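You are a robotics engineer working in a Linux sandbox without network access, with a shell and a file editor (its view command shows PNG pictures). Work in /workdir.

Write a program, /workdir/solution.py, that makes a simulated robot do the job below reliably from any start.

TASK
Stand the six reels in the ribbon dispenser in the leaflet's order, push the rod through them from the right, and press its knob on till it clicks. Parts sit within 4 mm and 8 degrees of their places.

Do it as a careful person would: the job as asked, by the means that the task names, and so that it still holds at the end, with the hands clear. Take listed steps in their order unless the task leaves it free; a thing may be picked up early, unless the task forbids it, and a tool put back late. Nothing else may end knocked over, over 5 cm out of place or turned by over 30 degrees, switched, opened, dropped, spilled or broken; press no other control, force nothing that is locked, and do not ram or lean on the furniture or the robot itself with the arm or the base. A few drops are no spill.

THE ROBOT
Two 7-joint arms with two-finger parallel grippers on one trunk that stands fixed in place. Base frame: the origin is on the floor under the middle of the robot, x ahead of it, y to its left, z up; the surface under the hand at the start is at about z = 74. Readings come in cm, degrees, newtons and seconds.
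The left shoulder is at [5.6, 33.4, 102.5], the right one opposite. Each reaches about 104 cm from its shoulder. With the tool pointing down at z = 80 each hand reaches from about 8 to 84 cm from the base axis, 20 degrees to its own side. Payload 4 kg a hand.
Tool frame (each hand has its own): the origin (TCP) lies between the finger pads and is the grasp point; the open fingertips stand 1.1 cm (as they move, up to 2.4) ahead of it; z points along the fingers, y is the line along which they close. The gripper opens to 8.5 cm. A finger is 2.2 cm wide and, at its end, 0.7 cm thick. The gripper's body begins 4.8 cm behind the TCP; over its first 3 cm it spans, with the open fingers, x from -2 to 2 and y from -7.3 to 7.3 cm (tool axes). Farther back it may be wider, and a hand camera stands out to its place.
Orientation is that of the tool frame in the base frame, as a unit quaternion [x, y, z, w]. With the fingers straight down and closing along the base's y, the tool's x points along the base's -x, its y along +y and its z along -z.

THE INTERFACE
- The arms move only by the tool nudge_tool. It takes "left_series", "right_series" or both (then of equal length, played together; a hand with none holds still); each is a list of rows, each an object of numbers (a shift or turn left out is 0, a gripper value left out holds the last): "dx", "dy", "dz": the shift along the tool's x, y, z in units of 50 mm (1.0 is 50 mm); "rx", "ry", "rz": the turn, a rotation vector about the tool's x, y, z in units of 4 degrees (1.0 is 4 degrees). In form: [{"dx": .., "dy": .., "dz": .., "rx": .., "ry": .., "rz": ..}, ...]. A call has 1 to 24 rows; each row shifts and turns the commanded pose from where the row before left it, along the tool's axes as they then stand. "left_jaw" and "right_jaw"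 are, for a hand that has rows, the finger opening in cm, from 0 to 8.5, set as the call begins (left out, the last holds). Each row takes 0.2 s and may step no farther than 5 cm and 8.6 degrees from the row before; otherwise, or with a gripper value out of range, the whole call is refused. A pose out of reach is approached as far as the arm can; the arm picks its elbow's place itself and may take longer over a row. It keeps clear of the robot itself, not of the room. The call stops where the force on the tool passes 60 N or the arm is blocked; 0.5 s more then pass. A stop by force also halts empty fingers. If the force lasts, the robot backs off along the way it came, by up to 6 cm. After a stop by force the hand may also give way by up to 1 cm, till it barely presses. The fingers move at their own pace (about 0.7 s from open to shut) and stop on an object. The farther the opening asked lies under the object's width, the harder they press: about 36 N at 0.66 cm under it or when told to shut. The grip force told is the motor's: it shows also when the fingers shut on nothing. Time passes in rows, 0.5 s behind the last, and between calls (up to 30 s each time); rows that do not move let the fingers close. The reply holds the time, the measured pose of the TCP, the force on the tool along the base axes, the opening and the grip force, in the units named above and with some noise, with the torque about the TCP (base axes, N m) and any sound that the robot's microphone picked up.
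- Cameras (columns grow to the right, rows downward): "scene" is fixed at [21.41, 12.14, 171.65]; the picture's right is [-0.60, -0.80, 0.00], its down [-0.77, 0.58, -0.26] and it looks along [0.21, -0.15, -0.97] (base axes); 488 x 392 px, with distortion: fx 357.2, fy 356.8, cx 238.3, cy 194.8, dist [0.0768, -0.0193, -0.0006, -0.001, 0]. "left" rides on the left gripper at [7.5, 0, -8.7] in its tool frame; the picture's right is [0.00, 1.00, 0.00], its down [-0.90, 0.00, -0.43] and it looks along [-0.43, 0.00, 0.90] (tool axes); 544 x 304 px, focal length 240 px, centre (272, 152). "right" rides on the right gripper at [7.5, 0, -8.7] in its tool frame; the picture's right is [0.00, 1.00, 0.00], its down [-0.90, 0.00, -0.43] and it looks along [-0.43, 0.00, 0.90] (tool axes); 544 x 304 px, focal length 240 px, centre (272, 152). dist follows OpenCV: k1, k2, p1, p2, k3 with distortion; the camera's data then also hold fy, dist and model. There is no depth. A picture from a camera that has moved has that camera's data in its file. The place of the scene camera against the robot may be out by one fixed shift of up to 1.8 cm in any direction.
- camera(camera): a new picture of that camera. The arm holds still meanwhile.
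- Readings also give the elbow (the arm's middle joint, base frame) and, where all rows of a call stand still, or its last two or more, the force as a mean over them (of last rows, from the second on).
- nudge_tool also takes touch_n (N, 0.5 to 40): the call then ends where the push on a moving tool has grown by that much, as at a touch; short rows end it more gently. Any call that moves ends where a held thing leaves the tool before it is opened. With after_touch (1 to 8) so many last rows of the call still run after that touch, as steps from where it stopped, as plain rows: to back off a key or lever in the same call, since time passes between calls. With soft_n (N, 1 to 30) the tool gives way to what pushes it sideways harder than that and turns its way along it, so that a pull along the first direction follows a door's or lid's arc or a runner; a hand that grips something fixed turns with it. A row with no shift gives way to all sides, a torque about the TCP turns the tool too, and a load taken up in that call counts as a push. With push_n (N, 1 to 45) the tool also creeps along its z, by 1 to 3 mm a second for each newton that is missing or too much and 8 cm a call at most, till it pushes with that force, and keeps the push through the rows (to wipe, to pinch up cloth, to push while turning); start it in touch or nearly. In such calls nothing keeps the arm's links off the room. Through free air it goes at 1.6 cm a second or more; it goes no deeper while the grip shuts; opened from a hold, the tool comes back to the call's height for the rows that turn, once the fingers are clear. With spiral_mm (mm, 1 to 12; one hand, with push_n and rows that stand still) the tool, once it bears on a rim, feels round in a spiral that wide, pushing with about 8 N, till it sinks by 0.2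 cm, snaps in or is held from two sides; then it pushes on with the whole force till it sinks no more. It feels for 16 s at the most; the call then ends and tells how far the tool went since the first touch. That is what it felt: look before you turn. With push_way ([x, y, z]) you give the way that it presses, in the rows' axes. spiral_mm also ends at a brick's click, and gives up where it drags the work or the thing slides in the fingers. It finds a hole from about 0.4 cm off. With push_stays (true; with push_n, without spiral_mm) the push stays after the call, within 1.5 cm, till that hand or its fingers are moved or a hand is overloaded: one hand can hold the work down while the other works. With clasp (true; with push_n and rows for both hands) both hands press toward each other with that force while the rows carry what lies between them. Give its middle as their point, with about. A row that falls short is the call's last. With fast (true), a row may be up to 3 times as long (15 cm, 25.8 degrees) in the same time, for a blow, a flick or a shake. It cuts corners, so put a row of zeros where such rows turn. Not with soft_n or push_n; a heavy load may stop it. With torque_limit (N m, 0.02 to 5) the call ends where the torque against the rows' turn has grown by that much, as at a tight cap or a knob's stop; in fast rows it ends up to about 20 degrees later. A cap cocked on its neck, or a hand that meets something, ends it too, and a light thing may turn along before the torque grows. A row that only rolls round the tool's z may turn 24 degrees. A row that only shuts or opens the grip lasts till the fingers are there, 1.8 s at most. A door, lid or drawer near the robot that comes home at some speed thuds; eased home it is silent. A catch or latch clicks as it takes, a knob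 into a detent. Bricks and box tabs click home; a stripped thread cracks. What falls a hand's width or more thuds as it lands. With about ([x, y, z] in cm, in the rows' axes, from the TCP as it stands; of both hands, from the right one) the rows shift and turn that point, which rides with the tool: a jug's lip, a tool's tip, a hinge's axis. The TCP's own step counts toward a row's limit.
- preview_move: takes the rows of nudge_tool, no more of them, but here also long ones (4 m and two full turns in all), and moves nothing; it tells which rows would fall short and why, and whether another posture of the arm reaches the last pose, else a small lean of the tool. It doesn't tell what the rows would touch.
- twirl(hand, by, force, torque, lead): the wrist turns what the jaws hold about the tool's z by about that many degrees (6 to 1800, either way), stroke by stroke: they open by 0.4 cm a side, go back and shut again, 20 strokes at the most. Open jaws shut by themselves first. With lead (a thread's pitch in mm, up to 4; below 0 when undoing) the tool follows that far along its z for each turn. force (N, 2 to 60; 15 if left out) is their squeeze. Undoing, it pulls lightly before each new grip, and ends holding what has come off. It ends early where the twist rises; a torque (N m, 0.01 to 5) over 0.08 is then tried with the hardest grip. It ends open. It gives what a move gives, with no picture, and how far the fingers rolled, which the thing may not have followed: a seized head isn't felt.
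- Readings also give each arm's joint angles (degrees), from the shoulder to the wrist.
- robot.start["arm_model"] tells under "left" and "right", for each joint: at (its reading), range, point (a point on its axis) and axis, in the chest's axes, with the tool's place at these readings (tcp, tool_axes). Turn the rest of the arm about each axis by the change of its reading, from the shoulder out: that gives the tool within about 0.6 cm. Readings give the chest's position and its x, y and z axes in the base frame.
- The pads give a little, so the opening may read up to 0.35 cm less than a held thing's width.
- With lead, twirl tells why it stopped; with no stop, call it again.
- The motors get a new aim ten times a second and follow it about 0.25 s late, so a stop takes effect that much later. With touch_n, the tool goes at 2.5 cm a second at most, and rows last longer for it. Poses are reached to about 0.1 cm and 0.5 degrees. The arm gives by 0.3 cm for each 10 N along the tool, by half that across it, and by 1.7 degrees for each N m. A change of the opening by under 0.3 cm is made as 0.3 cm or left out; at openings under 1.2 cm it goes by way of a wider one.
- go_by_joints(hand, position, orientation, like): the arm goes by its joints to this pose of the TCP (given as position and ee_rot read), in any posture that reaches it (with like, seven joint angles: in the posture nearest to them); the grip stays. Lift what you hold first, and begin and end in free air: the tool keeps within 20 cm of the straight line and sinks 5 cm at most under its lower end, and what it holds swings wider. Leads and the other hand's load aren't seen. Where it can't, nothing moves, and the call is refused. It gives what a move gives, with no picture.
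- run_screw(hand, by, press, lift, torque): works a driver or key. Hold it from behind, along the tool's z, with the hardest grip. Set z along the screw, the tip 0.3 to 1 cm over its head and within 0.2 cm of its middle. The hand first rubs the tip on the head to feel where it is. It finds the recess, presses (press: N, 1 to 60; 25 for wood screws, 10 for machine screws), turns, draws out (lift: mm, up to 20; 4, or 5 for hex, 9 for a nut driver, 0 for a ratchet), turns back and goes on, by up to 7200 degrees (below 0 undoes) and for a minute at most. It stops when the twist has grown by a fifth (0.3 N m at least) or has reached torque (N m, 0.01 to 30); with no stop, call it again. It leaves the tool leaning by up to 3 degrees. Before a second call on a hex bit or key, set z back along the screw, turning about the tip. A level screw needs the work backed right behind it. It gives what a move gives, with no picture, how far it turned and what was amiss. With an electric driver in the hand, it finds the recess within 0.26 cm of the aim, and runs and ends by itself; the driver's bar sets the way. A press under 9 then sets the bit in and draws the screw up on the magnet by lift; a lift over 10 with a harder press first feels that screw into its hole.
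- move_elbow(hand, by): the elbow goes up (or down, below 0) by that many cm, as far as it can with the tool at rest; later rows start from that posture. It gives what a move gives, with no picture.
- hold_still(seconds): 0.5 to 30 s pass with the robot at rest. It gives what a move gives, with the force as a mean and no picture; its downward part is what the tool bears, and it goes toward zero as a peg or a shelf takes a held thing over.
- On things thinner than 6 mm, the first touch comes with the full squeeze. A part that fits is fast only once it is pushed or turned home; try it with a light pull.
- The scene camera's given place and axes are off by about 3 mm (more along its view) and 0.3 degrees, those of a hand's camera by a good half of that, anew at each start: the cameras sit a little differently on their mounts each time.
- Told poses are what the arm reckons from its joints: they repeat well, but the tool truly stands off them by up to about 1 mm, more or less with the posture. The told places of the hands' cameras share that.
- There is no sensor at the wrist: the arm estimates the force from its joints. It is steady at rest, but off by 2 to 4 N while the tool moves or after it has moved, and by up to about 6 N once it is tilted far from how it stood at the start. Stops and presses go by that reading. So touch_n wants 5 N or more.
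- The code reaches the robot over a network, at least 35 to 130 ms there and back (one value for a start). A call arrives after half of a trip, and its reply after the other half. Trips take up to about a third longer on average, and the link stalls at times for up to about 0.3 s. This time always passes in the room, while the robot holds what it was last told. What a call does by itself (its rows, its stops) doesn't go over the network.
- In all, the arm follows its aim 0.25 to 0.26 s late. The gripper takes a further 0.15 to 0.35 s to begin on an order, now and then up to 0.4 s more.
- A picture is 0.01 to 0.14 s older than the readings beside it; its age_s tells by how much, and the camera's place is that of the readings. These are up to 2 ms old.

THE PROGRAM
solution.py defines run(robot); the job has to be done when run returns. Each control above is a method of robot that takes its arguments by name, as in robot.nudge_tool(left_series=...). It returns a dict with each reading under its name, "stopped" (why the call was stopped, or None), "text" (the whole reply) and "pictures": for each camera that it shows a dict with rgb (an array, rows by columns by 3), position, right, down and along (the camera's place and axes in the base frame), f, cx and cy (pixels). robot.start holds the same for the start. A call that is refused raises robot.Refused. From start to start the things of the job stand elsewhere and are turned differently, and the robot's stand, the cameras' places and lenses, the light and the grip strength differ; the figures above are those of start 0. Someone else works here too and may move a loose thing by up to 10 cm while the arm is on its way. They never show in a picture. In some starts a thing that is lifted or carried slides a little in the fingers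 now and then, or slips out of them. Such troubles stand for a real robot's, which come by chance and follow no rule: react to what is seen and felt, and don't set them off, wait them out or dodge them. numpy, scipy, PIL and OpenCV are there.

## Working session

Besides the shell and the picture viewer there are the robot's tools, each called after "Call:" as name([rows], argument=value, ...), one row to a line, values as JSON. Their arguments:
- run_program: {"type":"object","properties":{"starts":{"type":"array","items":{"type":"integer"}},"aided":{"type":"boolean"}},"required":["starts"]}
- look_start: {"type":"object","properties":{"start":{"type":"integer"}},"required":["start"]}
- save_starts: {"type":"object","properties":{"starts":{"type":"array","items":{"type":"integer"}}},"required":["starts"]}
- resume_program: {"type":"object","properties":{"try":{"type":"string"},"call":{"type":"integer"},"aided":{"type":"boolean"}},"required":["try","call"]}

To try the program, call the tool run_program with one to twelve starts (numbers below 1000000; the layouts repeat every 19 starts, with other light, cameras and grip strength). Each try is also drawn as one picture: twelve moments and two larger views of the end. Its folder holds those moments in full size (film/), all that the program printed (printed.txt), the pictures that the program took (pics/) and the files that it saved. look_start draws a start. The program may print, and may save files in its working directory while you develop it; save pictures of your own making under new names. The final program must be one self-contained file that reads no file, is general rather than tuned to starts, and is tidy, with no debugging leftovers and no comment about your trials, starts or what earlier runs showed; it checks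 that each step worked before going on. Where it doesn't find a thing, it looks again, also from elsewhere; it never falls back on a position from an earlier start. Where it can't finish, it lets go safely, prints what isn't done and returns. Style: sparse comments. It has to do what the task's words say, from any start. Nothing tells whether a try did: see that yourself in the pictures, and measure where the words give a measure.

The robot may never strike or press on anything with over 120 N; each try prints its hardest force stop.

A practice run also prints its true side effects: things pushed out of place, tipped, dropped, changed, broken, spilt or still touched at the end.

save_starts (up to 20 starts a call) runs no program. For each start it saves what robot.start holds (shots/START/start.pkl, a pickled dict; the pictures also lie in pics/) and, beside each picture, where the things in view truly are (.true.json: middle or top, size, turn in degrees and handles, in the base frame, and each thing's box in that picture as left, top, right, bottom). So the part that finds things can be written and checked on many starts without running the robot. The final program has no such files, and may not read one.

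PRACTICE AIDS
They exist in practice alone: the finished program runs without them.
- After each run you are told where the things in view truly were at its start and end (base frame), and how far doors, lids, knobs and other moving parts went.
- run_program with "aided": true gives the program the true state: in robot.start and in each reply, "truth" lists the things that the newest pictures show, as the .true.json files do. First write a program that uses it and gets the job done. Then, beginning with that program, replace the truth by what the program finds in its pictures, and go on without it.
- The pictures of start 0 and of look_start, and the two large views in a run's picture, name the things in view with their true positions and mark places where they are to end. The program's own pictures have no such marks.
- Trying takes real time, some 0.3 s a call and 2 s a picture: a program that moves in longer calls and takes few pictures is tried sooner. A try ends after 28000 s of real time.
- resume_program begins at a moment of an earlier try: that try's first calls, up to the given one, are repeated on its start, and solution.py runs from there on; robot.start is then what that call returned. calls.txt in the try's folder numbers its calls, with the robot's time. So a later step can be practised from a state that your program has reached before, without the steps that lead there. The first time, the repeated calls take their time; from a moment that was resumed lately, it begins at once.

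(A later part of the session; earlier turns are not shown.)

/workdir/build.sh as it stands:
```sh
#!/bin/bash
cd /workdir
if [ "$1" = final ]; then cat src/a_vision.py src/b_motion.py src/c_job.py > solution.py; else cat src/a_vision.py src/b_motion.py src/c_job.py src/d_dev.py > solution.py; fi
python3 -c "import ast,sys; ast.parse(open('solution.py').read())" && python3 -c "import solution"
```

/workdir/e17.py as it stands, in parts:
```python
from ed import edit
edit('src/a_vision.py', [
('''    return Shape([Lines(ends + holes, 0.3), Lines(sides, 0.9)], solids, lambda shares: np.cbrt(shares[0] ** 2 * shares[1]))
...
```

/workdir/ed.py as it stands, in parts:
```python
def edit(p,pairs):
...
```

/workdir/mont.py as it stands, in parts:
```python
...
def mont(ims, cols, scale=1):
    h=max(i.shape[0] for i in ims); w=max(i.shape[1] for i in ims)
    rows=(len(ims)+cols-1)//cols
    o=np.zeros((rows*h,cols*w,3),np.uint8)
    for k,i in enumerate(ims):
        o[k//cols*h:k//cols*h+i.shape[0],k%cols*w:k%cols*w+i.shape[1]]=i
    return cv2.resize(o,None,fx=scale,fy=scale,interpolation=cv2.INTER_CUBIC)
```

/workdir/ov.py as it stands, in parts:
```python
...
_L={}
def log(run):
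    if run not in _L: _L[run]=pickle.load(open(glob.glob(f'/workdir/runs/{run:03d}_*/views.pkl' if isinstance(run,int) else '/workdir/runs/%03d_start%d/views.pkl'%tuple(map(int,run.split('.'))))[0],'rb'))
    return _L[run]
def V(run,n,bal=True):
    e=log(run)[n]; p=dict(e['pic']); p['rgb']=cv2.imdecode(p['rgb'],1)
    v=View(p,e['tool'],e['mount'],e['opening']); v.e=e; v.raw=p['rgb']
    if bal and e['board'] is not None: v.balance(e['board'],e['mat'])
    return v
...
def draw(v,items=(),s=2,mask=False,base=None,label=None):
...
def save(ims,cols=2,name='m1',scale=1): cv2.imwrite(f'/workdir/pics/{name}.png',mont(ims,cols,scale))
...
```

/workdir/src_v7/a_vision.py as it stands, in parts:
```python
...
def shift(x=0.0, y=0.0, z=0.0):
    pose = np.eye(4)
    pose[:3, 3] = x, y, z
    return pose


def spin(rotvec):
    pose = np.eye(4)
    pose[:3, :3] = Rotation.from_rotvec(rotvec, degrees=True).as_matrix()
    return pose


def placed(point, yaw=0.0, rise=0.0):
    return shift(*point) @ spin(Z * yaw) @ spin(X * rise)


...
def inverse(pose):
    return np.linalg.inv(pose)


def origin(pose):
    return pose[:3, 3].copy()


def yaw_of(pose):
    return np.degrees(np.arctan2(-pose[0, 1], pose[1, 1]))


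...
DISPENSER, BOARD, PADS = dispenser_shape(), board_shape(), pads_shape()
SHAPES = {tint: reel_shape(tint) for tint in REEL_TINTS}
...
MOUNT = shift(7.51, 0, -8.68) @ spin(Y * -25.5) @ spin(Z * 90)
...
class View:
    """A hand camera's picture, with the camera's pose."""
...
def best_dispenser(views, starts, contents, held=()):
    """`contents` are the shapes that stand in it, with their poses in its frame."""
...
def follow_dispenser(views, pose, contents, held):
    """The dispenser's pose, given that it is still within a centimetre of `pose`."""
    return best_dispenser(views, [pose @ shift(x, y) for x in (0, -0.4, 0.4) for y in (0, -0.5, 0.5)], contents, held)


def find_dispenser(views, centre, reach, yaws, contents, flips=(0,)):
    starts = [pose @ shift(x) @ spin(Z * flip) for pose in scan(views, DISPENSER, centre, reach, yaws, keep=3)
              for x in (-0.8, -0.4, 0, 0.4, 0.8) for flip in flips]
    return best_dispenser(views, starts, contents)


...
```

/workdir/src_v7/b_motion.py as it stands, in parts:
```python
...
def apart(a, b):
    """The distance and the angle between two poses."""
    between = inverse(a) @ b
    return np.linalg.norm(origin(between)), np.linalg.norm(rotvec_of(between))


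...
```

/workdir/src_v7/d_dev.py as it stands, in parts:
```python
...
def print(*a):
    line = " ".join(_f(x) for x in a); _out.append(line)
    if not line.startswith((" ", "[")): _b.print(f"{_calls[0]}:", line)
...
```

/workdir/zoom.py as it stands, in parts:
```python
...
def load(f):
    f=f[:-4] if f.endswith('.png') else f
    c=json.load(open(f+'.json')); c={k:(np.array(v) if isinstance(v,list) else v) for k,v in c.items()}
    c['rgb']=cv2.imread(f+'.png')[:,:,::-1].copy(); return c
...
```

Call:
run_program(starts=[1000,1001,1002,1003,1004,1005,1006,1007,1008,1009,1010,1011])

```text
start 1000: the program ran to its end; ended at 310 s after 178 calls; force stops 0; side effects: none; picture: runs/041_start1000/film.png
truly, at the start (base frame, cm): ribbon dispenser middle [57.1, -9.7, 77.3], turned -91.0 degrees; white tulle reel middle [38.1, -32.5, 77.3], turned -1.0 degrees; teal tulle reel middle [39.3, 12.3, 77.3], turned -1.0 degrees; yellow satin reel middle [38.0, -37.7, 77.3], turned -1.0 degrees; pink lace reel middle [39.0, 1.9, 77.3], turned -1.0 degrees; brown velvet reel middle [38.3, -27.3, 77.3], turned -1.0 degrees; purple satin reel middle [39.1, 7.1, 77.3], turned -1.0 degrees; dispenser rod middle [46.3, -17.3, 76.6], turned 179.0 degrees; rod knob middle [46.8, 7.1, 76.2], turned 158.0 degrees; reel project board middle [48.0, -12.9, 75.3], turned -91.0 degrees
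truly, at the end (base frame, cm): ribbon dispenser middle [57.1, -9.7, 77.3], turned -92.0 degrees; white tulle reel middle [57.5, -1.2, 78.4], turned -2.0 degrees; teal tulle reel middle [57.4, -4.7, 78.5], turned -2.0 degrees; yellow satin reel middle [57.3, -8.1, 78.4], turned -2.0 degrees; pink lace reel middle [57.2, -11.5, 78.5], turned -2.0 degrees; brown velvet reel middle [57.1, -14.9, 78.4], turned -2.0 degrees; purple satin reel middle [57.0, -18.2, 78.4], turned -2.0 degrees; dispenser rod middle [57.0, -10.9, 78.4], turned 178.0 degrees; rod knob middle [57.4, 3.1, 78.4], turned 178.0 degrees
Done.

start 1001: the program ran to its end; ended at 316 s after 185 calls; force stops 0; side effects: none; picture: runs/041_start1001/film.png
truly, at the start (base frame, cm): ribbon dispenser middle [47.1, -2.2, 77.3], turned -79.0 degrees; white tulle reel middle [27.1, -27.3, 77.3], turned -3.0 degrees; teal tulle reel middle [29.5, 17.4, 77.3], turned -3.0 degrees; yellow satin reel middle [26.9, -32.5, 77.3], turned -3.0 degrees; pink lace reel middle [28.9, 7.0, 77.3], turned -3.0 degrees; brown velvet reel middle [27.4, -22.1, 77.3], turned -3.0 degrees; purple satin reel middle [29.2, 12.2, 77.3], turned -3.0 degrees; dispenser rod middle [35.7, -12.4, 76.6], turned 177.0 degrees; rod knob middle [36.9, 12.1, 76.2], turned 157.0 degrees; dispenser leaflet middle [66.3, 2.8, 87.3], turned -92.0 degrees; reel project board middle [37.5, -8.0, 75.3], turned -93.0 degrees
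truly, at the end (base frame, cm): ribbon dispenser middle [47.1, -2.2, 77.3], turned -93.0 degrees; white tulle reel middle [47.6, 6.4, 78.5], turned 177.0 degrees; teal tulle reel middle [47.5, 3.0, 78.5], turned -3.0 degrees; yellow satin reel middle [47.4, -0.4, 78.4], turned 177.0 degrees; pink lace reel middle [47.2, -3.9, 78.4], turned -3.0 degrees; brown velvet reel middle [46.7, -7.2, 78.5], turned 177.0 degrees; purple satin reel middle [46.8, -10.6, 78.4], turned -3.0 degrees; dispenser rod middle [47.1, -3.3, 78.4], turned 177.0 degrees; rod knob middle [47.8, 10.7, 78.4], turned 177.0 degrees
Done.

start 1002: the program ran to its end; ended at 324 s after 185 calls; force stops 0; side effects: none; picture: runs/041_start1002/film.png
truly, at the start (base frame, cm): ribbon dispenser middle [56.0, -11.1, 77.3], turned -90.0 degrees; white tulle reel middle [37.8, -34.5, 77.3], turned 0.0 degrees; teal tulle reel middle [37.6, 10.3, 77.3], turned 0.0 degrees; yellow satin reel middle [37.8, -39.7, 77.3], turned 0.0 degrees; pink lace reel middle [37.6, -0.1, 77.3], turned 0.0 degrees; brown velvet reel middle [37.7, -29.3, 77.3], turned 0.0 degrees; purple satin reel middle [37.6, 5.1, 77.3], turned 0.0 degrees; dispenser rod middle [45.5, -19.1, 76.6], turned -180.0 degrees; rod knob middle [45.3, 5.4, 76.2], turned 160.0 degrees; reel project board middle [47.1, -14.7, 75.3], turned -90.0 degrees; dispenser leaflet middle [79.1, -8.7, 87.3], turned -95.0 degrees
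truly, at the end (base frame, cm): ribbon dispenser middle [56.0, -11.2, 77.3], turned -90.0 degrees; white tulle reel middle [56.1, -2.7, 78.4], turned 0.0 degrees; teal tulle reel middle [56.1, -6.2, 78.5], turned 0.0 degrees; yellow satin reel middle [56.0, -9.6, 78.5], turned 0.0 degrees; pink lace reel middle [56.2, -12.9, 78.5], turned 0.0 degrees; brown velvet reel middle [55.9, -16.3, 78.4], turned -180.0 degrees; purple satin reel middle [56.2, -19.7, 78.4], turned 0.0 degrees; dispenser rod middle [56.0, -12.4, 78.4], turned -180.0 degrees; rod knob middle [56.0, 1.6, 78.4], turned -180.0 degrees
Done.

start 1003: the program ran to its end; ended at 348 s after 192 calls; force stops 0; side effects: none; picture: runs/041_start1003/film.png
truly, at the start (base frame, cm): ribbon dispenser middle [48.5, -13.7, 77.3], turned -104.0 degrees; white tulle reel middle [27.4, -36.3, 77.3], turned -3.0 degrees; teal tulle reel middle [29.5, 8.5, 77.3], turned -3.0 degrees; yellow satin reel middle [27.2, -41.5, 77.3], turned -3.0 degrees; pink lace reel middle [29.0, -1.9, 77.3], turned -3.0 degrees; brown velvet reel middle [27.7, -31.1, 77.3], turned -3.0 degrees; purple satin reel middle [29.2, 3.3, 77.3], turned -3.0 degrees; dispenser rod middle [35.9, -21.3, 76.6], turned 177.0 degrees; rod knob middle [36.9, 3.2, 76.2], turned 157.0 degrees; reel project board middle [37.7, -16.9, 75.3], turned -93.0 degrees; dispenser leaflet middle [70.3, -9.6, 87.3], turned -81.0 degrees
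truly, at the end (base frame, cm): ribbon dispenser middle [48.1, -13.7, 77.3], turned -93.0 degrees; white tulle reel middle [48.4, -5.2, 78.5], turned 178.0 degrees; teal tulle reel middle [48.2, -8.6, 78.5], turned 177.0 degrees; yellow satin reel middle [48.1, -12.0, 78.5], turned 178.0 degrees; pink lace reel middle [47.9, -15.4, 78.5], turned 178.0 degrees; brown velvet reel middle [47.9, -18.8, 78.5], turned 177.0 degrees; purple satin reel middle [47.8, -22.2, 78.5], turned -4.0 degrees; dispenser rod middle [48.0, -14.9, 78.4], turned 177.0 degrees; rod knob middle [48.6, -0.9, 78.4], turned 177.0 degrees
Done.

start 1004: the program ran to its end; ended at 346 s after 183 calls; force stops 0; side effects: none; picture: runs/041_start1004/film.png
truly, at the start (base frame, cm): ribbon dispenser middle [61.9, -2.2, 77.3], turned -108.0 degrees; white tulle reel middle [44.5, -33.4, 77.3], turned -1.0 degrees; teal tulle reel middle [45.1, 11.4, 77.3], turned -1.0 degrees; yellow satin reel middle [44.4, -38.6, 77.3], turned -1.0 degrees; pink lace reel middle [45.0, 1.0, 77.3], turned -1.0 degrees; brown velvet reel middle [44.6, -28.2, 77.3], turned -1.0 degrees; purple satin reel middle [45.1, 6.2, 77.3], turned -1.0 degrees; dispenser rod middle [52.5, -18.1, 76.6], turned 179.0 degrees; rod knob middle [52.8, 6.3, 76.2], turned 159.0 degrees; reel project board middle [54.1, -13.8, 75.3], turned -91.0 degrees
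truly, at the end (base frame, cm): ribbon dispenser middle [61.9, -3.0, 77.3], turned -91.0 degrees; white tulle reel middle [62.1, 5.6, 78.4], turned -1.0 degrees; teal tulle reel middle [62.0, 2.1, 78.5], turned -1.0 degrees; yellow satin reel middle [62.0, -1.3, 78.4], turned -1.0 degrees; pink lace reel middle [62.0, -4.7, 78.4], turned -1.0 degrees; brown velvet reel middle [61.7, -8.1, 78.5], turned 179.0 degrees; purple satin reel middle [61.9, -11.4, 78.4], turned -1.0 degrees; dispenser rod middle [61.8, -4.1, 78.4], turned 179.0 degrees; rod knob middle [61.9, 9.9, 78.4], turned 179.0 degrees
Done.

start 1005: the program ran to its end; ended at 352 s after 192 calls; force stops 0; side effects: none; picture: runs/041_start1005/film.png
truly, at the start (base frame, cm): ribbon dispenser middle [47.1, -8.7, 77.3], turned 108.0 degrees; white tulle reel middle [26.4, -36.2, 77.3], turned -3.0 degrees; teal tulle reel middle [29.1, 8.5, 77.3], turned -3.0 degrees; yellow satin reel middle [26.1, -41.4, 77.3], turned -3.0 degrees; pink lace reel middle [28.5, -1.8, 77.3], turned -3.0 degrees; brown velvet reel middle [26.7, -31.0, 77.3], turned -3.0 degrees; purple satin reel middle [28.8, 3.3, 77.3], turned -3.0 degrees; dispenser rod middle [35.1, -21.3, 76.6], turned 177.0 degrees; rod knob middle [36.5, 3.1, 76.2], turned 156.0 degrees; reel project board middle [37.0, -17.0, 75.3], turned -93.0 degrees; dispenser leaflet middle [70.9, -8.9, 87.3], turned -79.0 degrees
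truly, at the end (base frame, cm): ribbon dispenser middle [47.5, -8.7, 77.3], turned -95.0 degrees; white tulle reel middle [48.2, -0.3, 78.5], turned 176.0 degrees; teal tulle reel middle [48.1, -3.6, 78.5], turned -5.0 degrees; yellow satin reel middle [47.5, -6.9, 78.4], turned 175.0 degrees; pink lace reel middle [47.5, -10.5, 78.5], turned -5.0 degrees; brown velvet reel middle [47.2, -13.9, 78.5], turned 175.0 degrees; purple satin reel middle [46.9, -17.2, 78.5], turned -7.0 degrees; dispenser rod middle [47.3, -9.9, 78.4], turned 175.0 degrees; rod knob middle [48.6, 4.1, 78.4], turned 175.0 degrees
Done.

start 1006: the program ran to its end; ended at 335 s after 196 calls; force stops 0; side effects: none; picture: runs/041_start1006/film.png
truly, at the start (base frame, cm): ribbon dispenser middle [63.6, -10.9, 77.3], turned -90.0 degrees; white tulle reel middle [41.1, -38.1, 77.3], turned -3.0 degrees; teal tulle reel middle [43.1, 6.6, 77.3], turned -3.0 degrees; yellow satin reel middle [40.8, -43.3, 77.3], turned -3.0 degrees; pink lace reel middle [42.6, -3.8, 77.3], turned -3.0 degrees; brown velvet reel middle [41.3, -32.9, 77.3], turned -3.0 degrees; purple satin reel middle [42.8, 1.4, 77.3], turned -3.0 degrees; dispenser rod middle [49.5, -23.1, 76.6], turned 177.0 degrees; rod knob middle [50.5, 1.3, 76.2], turned 157.0 degrees; reel project board middle [51.3, -18.8, 75.3], turned -93.0 degrees
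truly, at the end (base frame, cm): ribbon dispenser middle [63.6, -11.0, 77.3], turned -91.0 degrees; white tulle reel middle [63.8, -2.4, 78.5], turned -1.0 degrees; teal tulle reel middle [63.8, -5.8, 78.5], turned -1.0 degrees; yellow satin reel middle [63.7, -9.3, 78.5], turned -1.0 degrees; pink lace reel middle [63.7, -12.7, 78.5], turned -1.0 degrees; brown velvet reel middle [63.4, -16.1, 78.5], turned 179.0 degrees; purple satin reel middle [63.6, -19.4, 78.5], turned -1.0 degrees; dispenser rod middle [63.5, -12.1, 78.4], turned 180.0 degrees; rod knob middle [63.7, 1.9, 78.4], turned 179.0 degrees
Done.

start 1007: the program ran to its end; ended at 411 s after 235 calls; force stops 0; side effects: none; picture: runs/041_start1007/film.png
truly, at the start (base frame, cm): ribbon dispenser middle [55.4, -5.5, 77.3], turned -90.0 degrees; white tulle reel middle [37.1, -28.8, 77.3], turned 0.0 degrees; teal tulle reel middle [37.1, 16.0, 77.3], turned 0.0 degrees; yellow satin reel middle [37.1, -34.0, 77.3], turned 0.0 degrees; pink lace reel middle [37.1, 5.6, 77.3], turned 0.0 degrees; brown velvet reel middle [37.1, -23.6, 77.3], turned 0.0 degrees; purple satin reel middle [37.1, 10.8, 77.3], turned 0.0 degrees; dispenser rod middle [44.9, -13.4, 76.6], turned -180.0 degrees; rod knob middle [44.8, 11.1, 76.2], turned 160.0 degrees; reel project board middle [46.4, -9.0, 75.3], turned -90.0 degrees; dispenser leaflet middle [80.2, -8.1, 87.3], turned -92.0 degrees
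truly, at the end (base frame, cm): ribbon dispenser middle [55.4, -4.7, 77.3], turned -90.0 degrees; white tulle reel middle [55.5, 3.7, 78.5], turned 0.0 degrees; teal tulle reel middle [55.5, 0.3, 78.5], turned 0.0 degrees; yellow satin reel middle [55.5, -3.1, 78.5], turned 0.0 degrees; pink lace reel middle [55.5, -6.4, 78.5], turned 0.0 degrees; brown velvet reel middle [55.5, -9.9, 78.5], turned 0.0 degrees; purple satin reel middle [55.3, -13.3, 78.5], turned -1.0 degrees; dispenser rod middle [55.4, -5.9, 78.4], turned 180.0 degrees; rod knob middle [55.5, 8.1, 78.4], turned 180.0 degrees
Setback: lost sight of the dispenser.
Done.

start 1008: the program ran to its end; ended at 337 s after 194 calls; force stops 0; side effects: none; picture: runs/041_start1008/film.png
truly, at the start (base frame, cm): ribbon dispenser middle [51.8, -5.6, 77.3], turned 88.0 degrees; white tulle reel middle [32.1, -27.3, 77.3], turned 2.0 degrees; teal tulle reel middle [30.9, 17.5, 77.3], turned 2.0 degrees; yellow satin reel middle [32.2, -32.5, 77.3], turned 2.0 degrees; pink lace reel middle [31.1, 7.1, 77.3], turned 2.0 degrees; brown velvet reel middle [31.9, -22.1, 77.3], turned 2.0 degrees; purple satin reel middle [31.0, 12.3, 77.3], turned 2.0 degrees; dispenser rod middle [39.4, -11.7, 76.6], turned -178.0 degrees; rod knob middle [38.7, 12.8, 76.2], turned 161.0 degrees; reel project board middle [40.9, -7.2, 75.3], turned -88.0 degrees; dispenser leaflet middle [74.3, 3.0, 87.3], turned -96.0 degrees
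truly, at the end (base frame, cm): ribbon dispenser middle [50.9, -5.6, 77.3], turned -89.0 degrees; white tulle reel middle [50.6, 2.8, 78.5], turned -179.0 degrees; teal tulle reel middle [50.9, -0.5, 78.5], turned 1.0 degrees; yellow satin reel middle [50.8, -3.9, 78.5], turned -179.0 degrees; pink lace reel middle [51.1, -7.2, 78.5], turned 1.0 degrees; brown velvet reel middle [50.9, -10.7, 78.5], turned -179.0 degrees; purple satin reel middle [51.3, -14.2, 78.4], turned 1.0 degrees; dispenser rod middle [51.0, -6.8, 78.4], turned -179.0 degrees; rod knob middle [50.6, 7.2, 78.4], turned -179.0 degrees
Done.

start 1009: the program ran to its end; ended at 359 s after 201 calls; force stops 0; side effects: none; picture: runs/041_start1009/film.png
truly, at the start (base frame, cm): ribbon dispenser middle [49.3, -11.3, 77.3], turned 90.0 degrees; white tulle reel middle [34.3, -32.0, 77.3], turned -1.0 degrees; teal tulle reel middle [35.2, 12.8, 77.3], turned -1.0 degrees; yellow satin reel middle [34.3, -37.2, 77.3], turned -1.0 degrees; pink lace reel middle [35.0, 2.4, 77.3], turned -1.0 degrees; brown velvet reel middle [34.4, -26.8, 77.3], turned -1.0 degrees; purple satin reel middle [35.1, 7.6, 77.3], turned -1.0 degrees; dispenser rod middle [42.4, -16.7, 76.6], turned 179.0 degrees; rod knob middle [42.8, 7.7, 76.2], turned 159.0 degrees; dispenser leaflet middle [72.8, -13.1, 87.3], turned -90.0 degrees; reel project board middle [44.1, -12.4, 75.3], turned -91.0 degrees
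truly, at the end (base frame, cm): ribbon dispenser middle [50.9, -11.3, 77.3], turned -91.0 degrees; white tulle reel middle [51.2, -2.8, 78.4], turned -1.0 degrees; teal tulle reel middle [51.1, -6.3, 78.5], turned -1.0 degrees; yellow satin reel middle [51.1, -9.6, 78.5], turned -1.0 degrees; pink lace reel middle [51.0, -13.1, 78.5], turned -1.0 degrees; brown velvet reel middle [50.7, -16.4, 78.5], turned 179.0 degrees; purple satin reel middle [50.8, -19.8, 78.5], turned -1.0 degrees; dispenser rod middle [50.9, -12.5, 78.4], turned 179.0 degrees; rod knob middle [51.1, 1.5, 78.4], turned 179.0 degrees
Setback: the purple reel has slipped out of the right hand.
Done.

start 1010: the program ran to its end; ended at 373 s after 193 calls; force stops 0; side effects: none; picture: runs/041_start1010/film.png
truly, at the start (base frame, cm): ribbon dispenser middle [46.7, -5.3, 77.3], turned 75.0 degrees; white tulle reel middle [27.0, -29.3, 77.3], turned -1.0 degrees; teal tulle reel middle [27.7, 15.5, 77.3], turned -1.0 degrees; yellow satin reel middle [27.0, -34.5, 77.3], turned -1.0 degrees; pink lace reel middle [27.5, 5.1, 77.3], turned -1.0 degrees; brown velvet reel middle [27.1, -24.1, 77.3], turned -1.0 degrees; purple satin reel middle [27.6, 10.3, 77.3], turned -1.0 degrees; dispenser rod middle [35.0, -14.0, 76.6], turned 179.0 degrees; rod knob middle [35.3, 10.5, 76.2], turned 159.0 degrees; reel project board middle [36.7, -9.6, 75.3], turned -91.0 degrees; dispenser leaflet middle [67.8, -19.9, 87.3], turned -93.0 degrees
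truly, at the end (base frame, cm): ribbon dispenser middle [43.1, -6.7, 77.3], turned -91.0 degrees; white tulle reel middle [43.3, 1.8, 78.5], turned 179.0 degrees; teal tulle reel middle [43.4, -1.6, 78.5], turned -1.0 degrees; yellow satin reel middle [43.0, -5.0, 78.4], turned 179.0 degrees; pink lace reel middle [43.2, -8.3, 78.5], turned -1.0 degrees; brown velvet reel middle [43.1, -11.9, 78.5], turned -1.0 degrees; purple satin reel middle [43.1, -15.3, 78.4], turned -1.0 degrees; dispenser rod middle [43.1, -7.9, 78.4], turned 179.0 degrees; rod knob middle [43.3, 6.1, 78.4], turned 179.0 degrees
Setback: the dispenser has slipped out of the right hand.
Done.

start 1011: the program ran to its end; ended at 352 s after 209 calls; force stops 0; side effects: none; picture: runs/041_start1011/film.png
truly, at the start (base frame, cm): ribbon dispenser middle [48.4, -22.6, 77.3], turned -90.0 degrees; white tulle reel middle [28.2, -35.4, 77.3], turned -2.0 degrees; teal tulle reel middle [30.1, 9.4, 77.3], turned -2.0 degrees; yellow satin reel middle [28.0, -40.6, 77.3], turned -2.0 degrees; pink lace reel middle [29.7, -1.0, 77.3], turned -2.0 degrees; brown velvet reel middle [28.5, -30.2, 77.3], turned -2.0 degrees; purple satin reel middle [29.9, 4.2, 77.3], turned -2.0 degrees; dispenser rod middle [36.7, -20.3, 76.6], turned 178.0 degrees; rod knob middle [37.6, 4.1, 76.2], turned 157.0 degrees; dispenser leaflet middle [67.4, -25.7, 87.3], turned -89.0 degrees; reel project board middle [38.4, -16.0, 75.3], turned -92.0 degrees
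truly, at the end (base frame, cm): ribbon dispenser middle [48.5, -21.6, 77.3], turned -90.0 degrees; white tulle reel middle [48.5, -13.1, 78.5], turned 180.0 degrees; teal tulle reel middle [48.6, -16.5, 78.5], turned 0.0 degrees; yellow satin reel middle [48.5, -20.0, 78.5], turned 180.0 degrees; pink lace reel middle [48.6, -23.3, 78.5], turned 0.0 degrees; brown velvet reel middle [48.3, -26.8, 78.5], turned 180.0 degrees; purple satin reel middle [48.6, -30.2, 78.4], turned 0.0 degrees; dispenser rod middle [48.4, -22.8, 78.4], turned 180.0 degrees; rod knob middle [48.5, -8.8, 78.4], turned 180.0 degrees
Done.
```

View /workdir/runs/041_start1007/film.png

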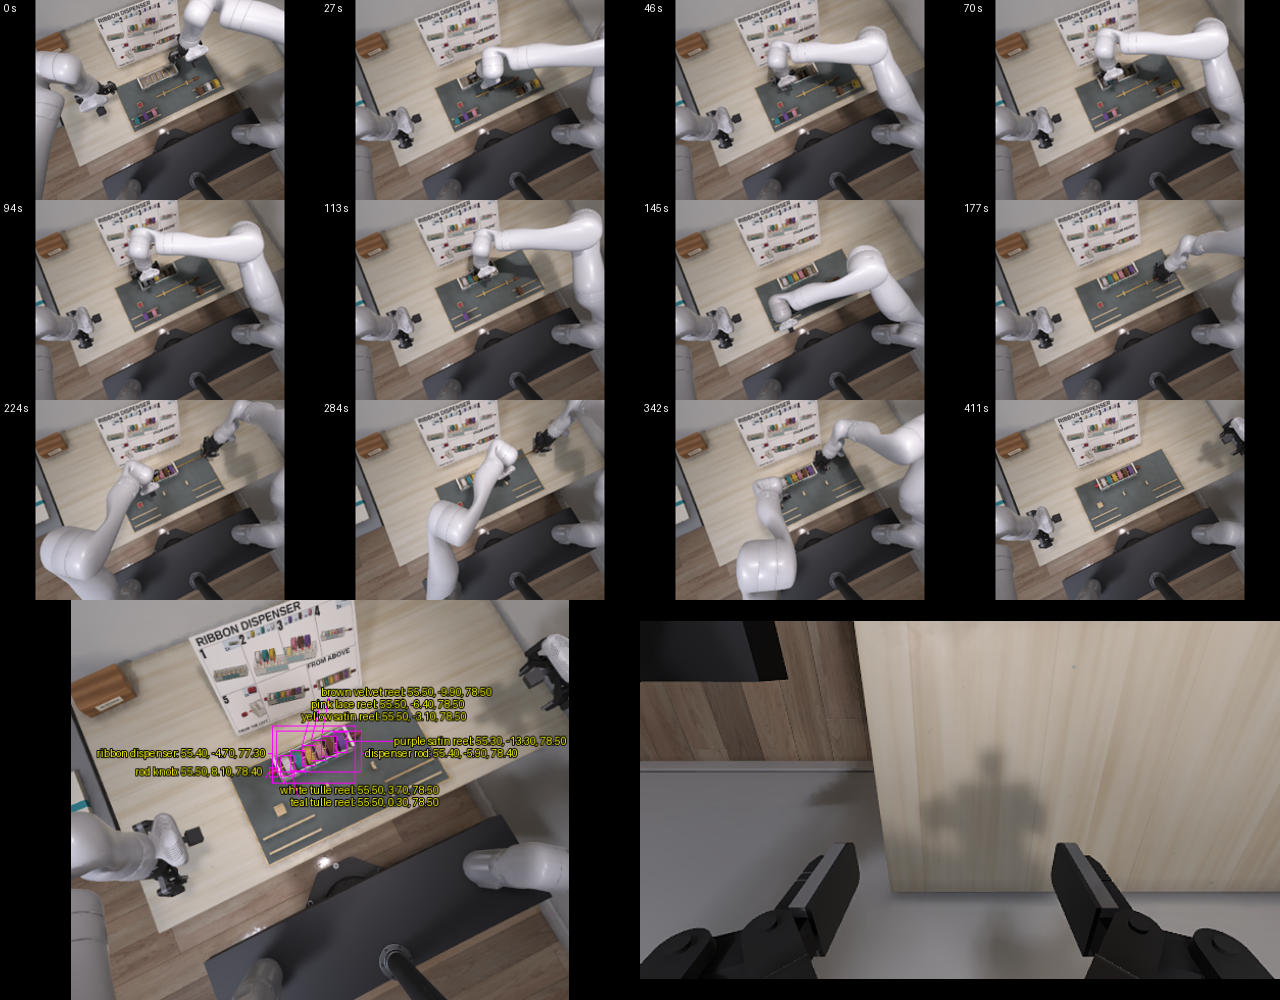

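```bash
cd /workdir && ls runs/041_start1007 runs/041_start1007/pics | head -130 | tr '\n' ' '; cat runs/041_start1007/printed.txt; cat mont.py
```

```text
runs/041_start1007: calls.txt film film.png pics printed.txt solution.py  runs/041_start1007/pics: 000_left.json 000_left.png 000_right.json 000_right.png 000_scene.json 000_scene.png 007_right.json 007_right.png 009_right.json 009_right.png 012_right.json 012_right.png 014_right.json 014_right.png 017_right.json 017_right.png 019_right.json 019_right.png 026_right.json 026_right.png 033_right.json 033_right.png 036_right.json 036_right.png 042_right.json 042_right.png 050_right.json 050_right.png 053_right.json 053_right.png 059_right.json 059_right.png 066_right.json 066_right.png 069_right.json 069_right.png 076_right.json 076_right.png 083_right.json 083_right.png 086_right.json 086_right.png 092_right.json 092_right.png 099_right.json 099_right.png 101_right.json 101_right.png 107_right.json 107_right.png 114_right.json 114_right.png 116_right.json 116_right.png 120_right.json 120_right.png 127_left.json 127_left.png 132_left.json 132_left.png 135_left.json 135_left.png 144_left.json 144_left.png 148_left.json 148_left.png 152_left.json 152_left.png 156_left.json 156_left.png 158_left.json 158_left.png 160_left.json 160_left.png 162_left.json 162_left.png 170_left.json 170_left.png 173_left.json 173_left.png 190_left.json 190_left.png 194_left.json 194_left.png 204_left.json 204_left.png 208_left.json 208_left.png 218_left.json 218_left.png 222_left.json 222_left.png 224_left.json 224_left.png 226_left.json 226_left.png 228_left.json 228_left.png 231_left.json 231_left.png 234_left.json 234_left.png 236_left.json 236_left.png 240_left.json 240_left.png 243_left.json 243_left.png 273_left.json 273_left.png Setback: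 lost sight of the dispenser.
Done.
import sys, numpy as np, cv2, pickle
def mont(ims, cols, scale=1):
    h=max(i.shape[0] for i in ims); w=max(i.shape[1] for i in ims)
    rows=(len(ims)+cols-1)//cols
    o=np.zeros((rows*h,cols*w,3),np.uint8)
    for k,i in enumerate(ims):
        o[k//cols*h:k//cols*h+i.shape[0],k%cols*w:k%cols*w+i.shape[1]]=i
    return cv2.resize(o,None,fx=scale,fy=scale,interpolation=cv2.INTER_CUBIC)
```

```bash
cd /workdir && python3 - <<'EOF'
import cv2
from mont import mont
ims=[]
for n in (148,152,156,158,160,162,170,173,190,218,224,228):
    im=cv2.imread(f'runs/041_start1007/pics/{n:03d}_left.png'); cv2.putText(im,str(n),(5,15),0,.5,(0,255,255)); ims.append(im)
cv2.imwrite('pics/m1.png',mont(ims,3))
EOF
cat runs/041_start1007/pics/162_left.json; sed -n 118,150p runs/041_start1007/calls.txt | tr '\n' ';'
```

```text
{"position": [44.37, 2.8, 94.59], "right": [0.0147, 0.9904, -0.1371], "down": [0.7953, 0.0716, 0.602], "along": [0.606, -0.118, -0.7867], "f": 239.6, "cx": 272.0, "cy": 152.0, "age_s": 0.086}118 211.0 s nudge_tool;119 212.2 s nudge_tool;120 212.4 s camera;121 213.9 s nudge_tool;122 215.1 s nudge_tool;123 216.9 s nudge_tool;124 217.1 s camera;125 219.9 s nudge_tool;126 223.7 s nudge_tool;127 223.8 s camera;128 227.8 s nudge_tool;129 227.9 s camera;130 232.0 s nudge_tool;131 232.1 s camera;132 235.0 s nudge_tool;133 235.1 s camera;134 237.3 s nudge_tool;135 242.8 s nudge_tool;136 248.2 s nudge_tool;137 249.4 s nudge_tool;138 251.3 s nudge_tool;139 251.4 s camera;140 256.8 s nudge_tool;141 258.1 s nudge_tool;142 258.2 s camera;143 261.3 s nudge_tool;144 262.5 s nudge_tool;145 263.8 s nudge_tool;146 265.0 s nudge_tool;147 266.2 s nudge_tool;148 267.4 s nudge_tool;149 268.7 s nudge_tool;150 269.9 s nudge_tool;
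```

View /workdir/pics/m1.png

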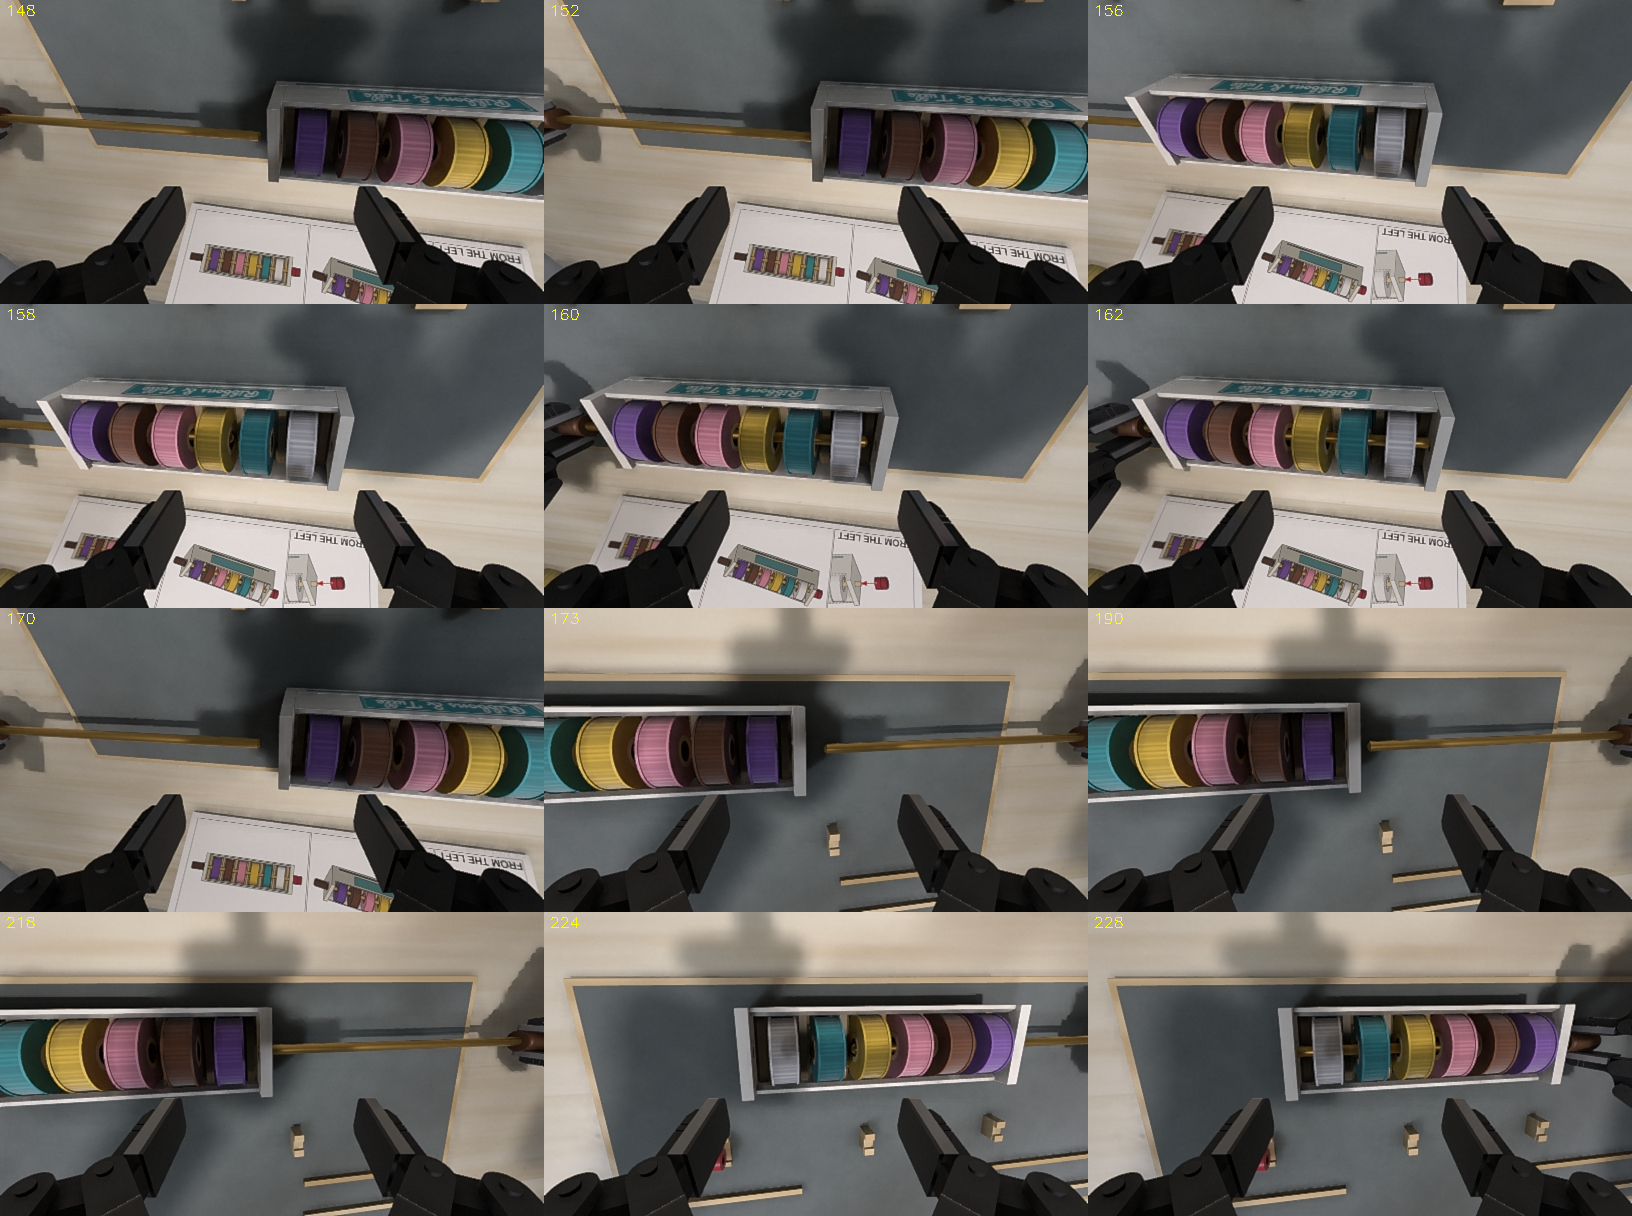

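```bash
cd /workdir && cat > t27.py <<'EOF'
from ov import *
def P(d,n,side='left'):
    j=json.load(open(f'{d}/pics/{n:03d}_{side}.json')); j['rgb']=cv2.imread(f'{d}/pics/{n:03d}_{side}.png')[:,:,::-1].copy()
    eye=np.eye(4); eye[:3,:3]=np.array([j['right'],j['down'],j['along']]).T; eye[:3,3]=j['position']
    u,_,vt=np.linalg.svd(eye[:3,:3]); eye[:3,:3]=u@vt
    v=View(j,eye@inverse(MOUNT),MOUNT,8.53); v.raw=j['rgb']; return v
if __name__=='__main__':
    d='runs/041_start1007'
    cont=[(SHAPES[n],shift(0,(2.5-i)*3.4)) for i,n in enumerate(('white','teal','yellow','pink','brown','purple'))]
    pose=placed((55.4,-5.5,78.45),0); ims=[]
    for n in (127,132,135,144,148,152,156,158,160,162,170,173,190,194,218,222,224,226,228):
        v=P(d,n)
        p,s=follow_dispenser([v],pose,cont,[])
        q,t=find_dispenser([v],origin(pose),12,np.arange(-30,31,2.5),cont)
        print(n,origin(p),round(yaw_of(p),1),round(s,2),'|',origin(q),round(yaw_of(q),1),round(t,2))
        if n in (160,162): ims.append(draw(v,[(DISPENSER,p,[(sh,p@x) for sh,x in cont])],s=2.5))
        pose=p if s>t-0.03 else q
    save(ims,1)
EOF
python3 t27.py
```

```text
127 [55.26 -5.64 78.45] -0.1 0.87 | [55.26 -5.64 78.45] -0.1 0.87
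132 [55.36 -5.65 78.45] -0.1 0.81 | [55.36 -5.65 78.45] -0.1 0.81
135 [55.54 -5.14 78.45] 0.1 0.76 | [55.54 -5.37 78.45] 0.0 0.88
144 [55.54 -5.37 78.45] -0.0 0.94 | [55.54 -5.37 78.45] -0.0 0.94
148 [55.29 -5.65 78.45] -0.0 0.79 | [55.36 -5.66 78.45] -0.1 0.82
152 [55.36 -5.66 78.45] -0.1 0.81 | [55.39 -5.66 78.45] -0.1 0.83
156 [55.19 -5.63 78.45] 0.0 0.83 | [55.36 -6.   78.45] -0.1 0.64
158 [55.18 -5.63 78.45] 0.0 0.84 | [55.35 -5.99 78.45] -0.1 0.65
160 [55.13 -5.63 78.45] -0.2 0.82 | [55.3  -6.01 78.45] -0.4 0.61
162 [55.2  -5.1  78.45] -0.5 0.63 | [55.19 -5.09 78.45] -0.5 0.64
170 [55.23 -4.85 78.45] -0.5 0.72 | [55.21 -4.85 78.45] -0.6 0.73
173 [55.42 -4.56 78.45] -0.5 0.83 | [55.42 -4.57 78.45] -0.5 0.82
190 [55.43 -4.58 78.45] -0.5 0.92 | [55.43 -4.58 78.45] -0.5 0.92
194 [55.72 -4.93 78.45] -0.5 0.61 | [55.25 -4.84 78.45] -0.6 0.8
218 [55.41 -4.34 78.45] -0.5 0.72 | [55.41 -4.57 78.45] -0.5 0.93
222 [55.41 -4.54 78.45] -0.6 0.95 | [55.41 -4.54 78.45] -0.6 0.95
224 [55.41 -4.54 78.45] -0.6 0.96 | [55.41 -4.54 78.45] -0.6 0.96
226 [55.41 -4.55 78.45] -0.5 0.96 | [55.41 -4.55 78.45] -0.5 0.96
228 [55.42 -4.54 78.45] -0.5 0.96 | [55.42 -4.54 78.45] -0.5 0.96
```

View /workdir/pics/m1.png

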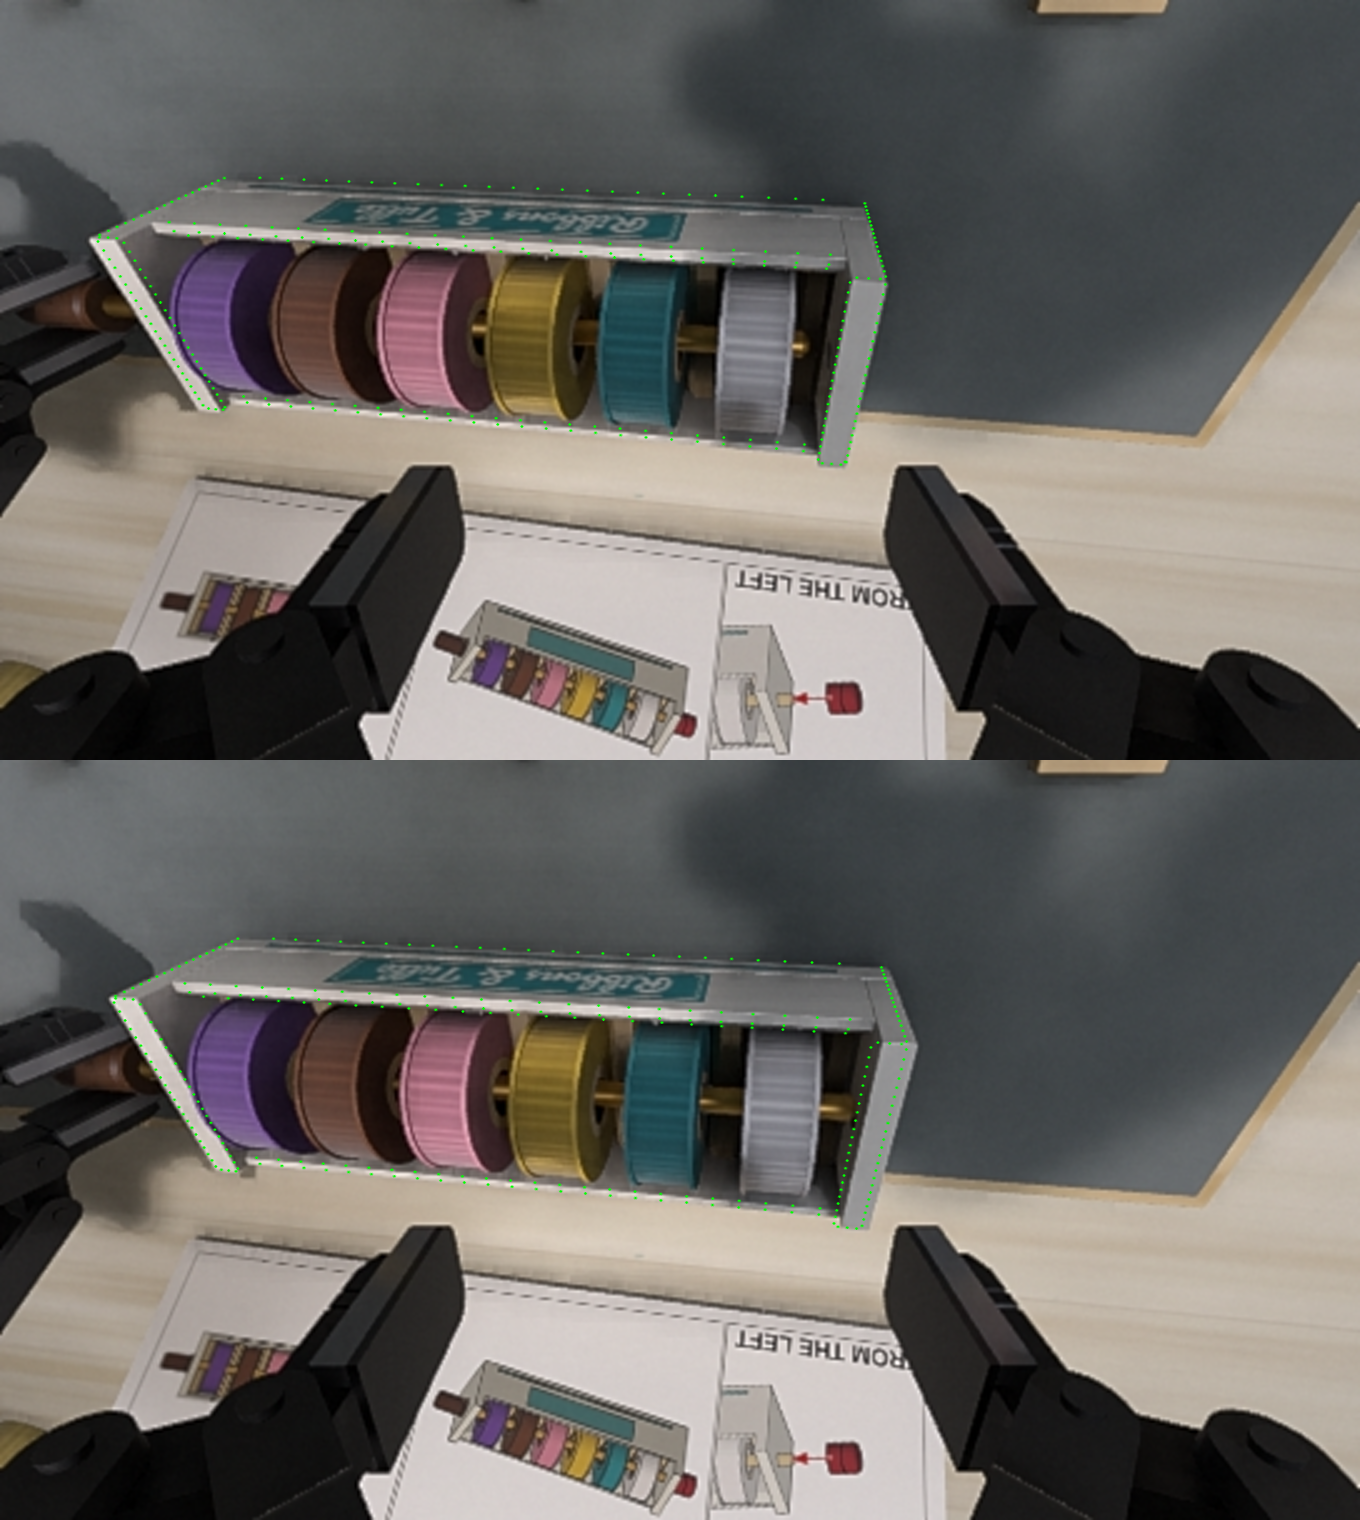

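```bash
cd /workdir && cat > t28.py <<'EOF'
import ov,re
from ov import *
rng=np.random.default_rng(0)
opts={'old':[(x,y) for x in (0,-.4,.4) for y in (0,-.5,.5)],'new':[(x,y) for x in (0,-.4,.4) for y in (0,-.3,.3,-.65,.65,1)]}
res={k:[] for k in opts}
for s in range(62,74):
    run=f'40.{s}'; txt=open(f'runs/040_start{s}/log.txt').read()
    for m in re.finditer(r'follow_dispenser \(v(\d+)\) \(\[([^\]]+)\] yaw (\S+) .*?, (\S+)\)',txt):
        n=int(m[1]); e=log(run)[n]
        if len(e['seated'])<6 or rng.random()<0.4: continue
        v=V(run,n); ref=placed(np.array(m[2].split(),float),float(m[3]))
        cont=[(SHAPES[e['order'][i]],shift(0,(2.5-i)*3.4)) for i in e['seated']]
        held=[(SHAPES[a],b) for a,b in e['held'].values()]
        for dy in (0,rng.uniform(.2,1.1)):
            prior=ref@shift(rng.normal()*.08,-dy)@spin(Z*rng.normal()*.4)
            for k,o in opts.items():
                p,sup=best_dispenser([v],[prior@shift(x,y) for x,y in o],cont,held)
                res[k].append((dy,apart(p,ref)[0],sup-float(m[4])))
    ov._L.clear()
for k,r in res.items():
    r=np.array(r)
    for sel in (r[:,0]==0,r[:,0]>0): print(k,sel.sum(),'err>0.1:',(r[sel,1]>.1).sum(),'>0.3:',(r[sel,1]>.3).sum(),'support change',r[sel,2].mean().round(3),r[sel,2].min().round(2))
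EOF
timeout 550 python3 t28.py
```

```text
old 53 err>0.1: 0 >0.3: 0 support change 0.001 -0.01
old 53 err>0.1: 26 >0.3: 22 support change -0.121 -0.33
new 53 err>0.1: 0 >0.3: 0 support change 0.002 -0.01
new 53 err>0.1: 0 >0.3: 0 support change 0.002 -0.01
```

```bash
cd /workdir && python3 - <<'EOF'
from ed import edit
edit('src/a_vision.py',[('''    return best_dispenser(views, [pose @ shift(x, y) for x in (0, -0.4, 0.4) for y in (0, -0.5, 0.5)], contents, held)
''','''    starts = [pose @ shift(x, y) for x in (0, -0.4, 0.4) for y in np.linspace(-1, 1, 7)]
    return best_dispenser(views, starts, contents, held)
''')])
import glob,re,collections
c=collections.Counter()
for f in sorted(glob.glob('runs/0[34]*/log.txt')):
    t=open(f).read()
    a=[(float(y),float(g)) for y,g in re.findall(r'   fed (\S+) (\S+)',t)]+[(float(y),float(g)) for y,g in re.findall(r'feed_rod (\S+) \w+ (\S+)',t)]
    if not a: continue
    miss=[(y,g) for y,g in a if g<y-.45]
    c[len(miss)]+=1
    k=len(re.findall('knob on|tip_aside',t))
    if miss or k>1: print(f[5:-8],miss,'knob tries',k)
print(c)
EOF
```

```text
030_start39 [] knob tries 3
030_start45 [] knob tries 3
030_start5 [] knob tries 3
031_start51 [(11.9, 10.91)] knob tries 1
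031_start53 [] knob tries 3
031_start54 [] knob tries 3
031_start55 [(11.9, 10.9)] knob tries 3
031_start57 [] knob tries 3
031_start58 [(11.9, 10.93)] knob tries 3
032_start18 [(11.9, 10.83)] knob tries 1
035_start7 [] knob tries 2
036_start14 [(11.9, 10.89)] knob tries 1
Counter({0: 49, 1: 5})
```

```bash
cd /workdir && cp -r src src_v8 && ./build.sh final && md5sum solution.py
```

```text
a26fd2a5714022d219334f2992d0dfd5  solution.py
```

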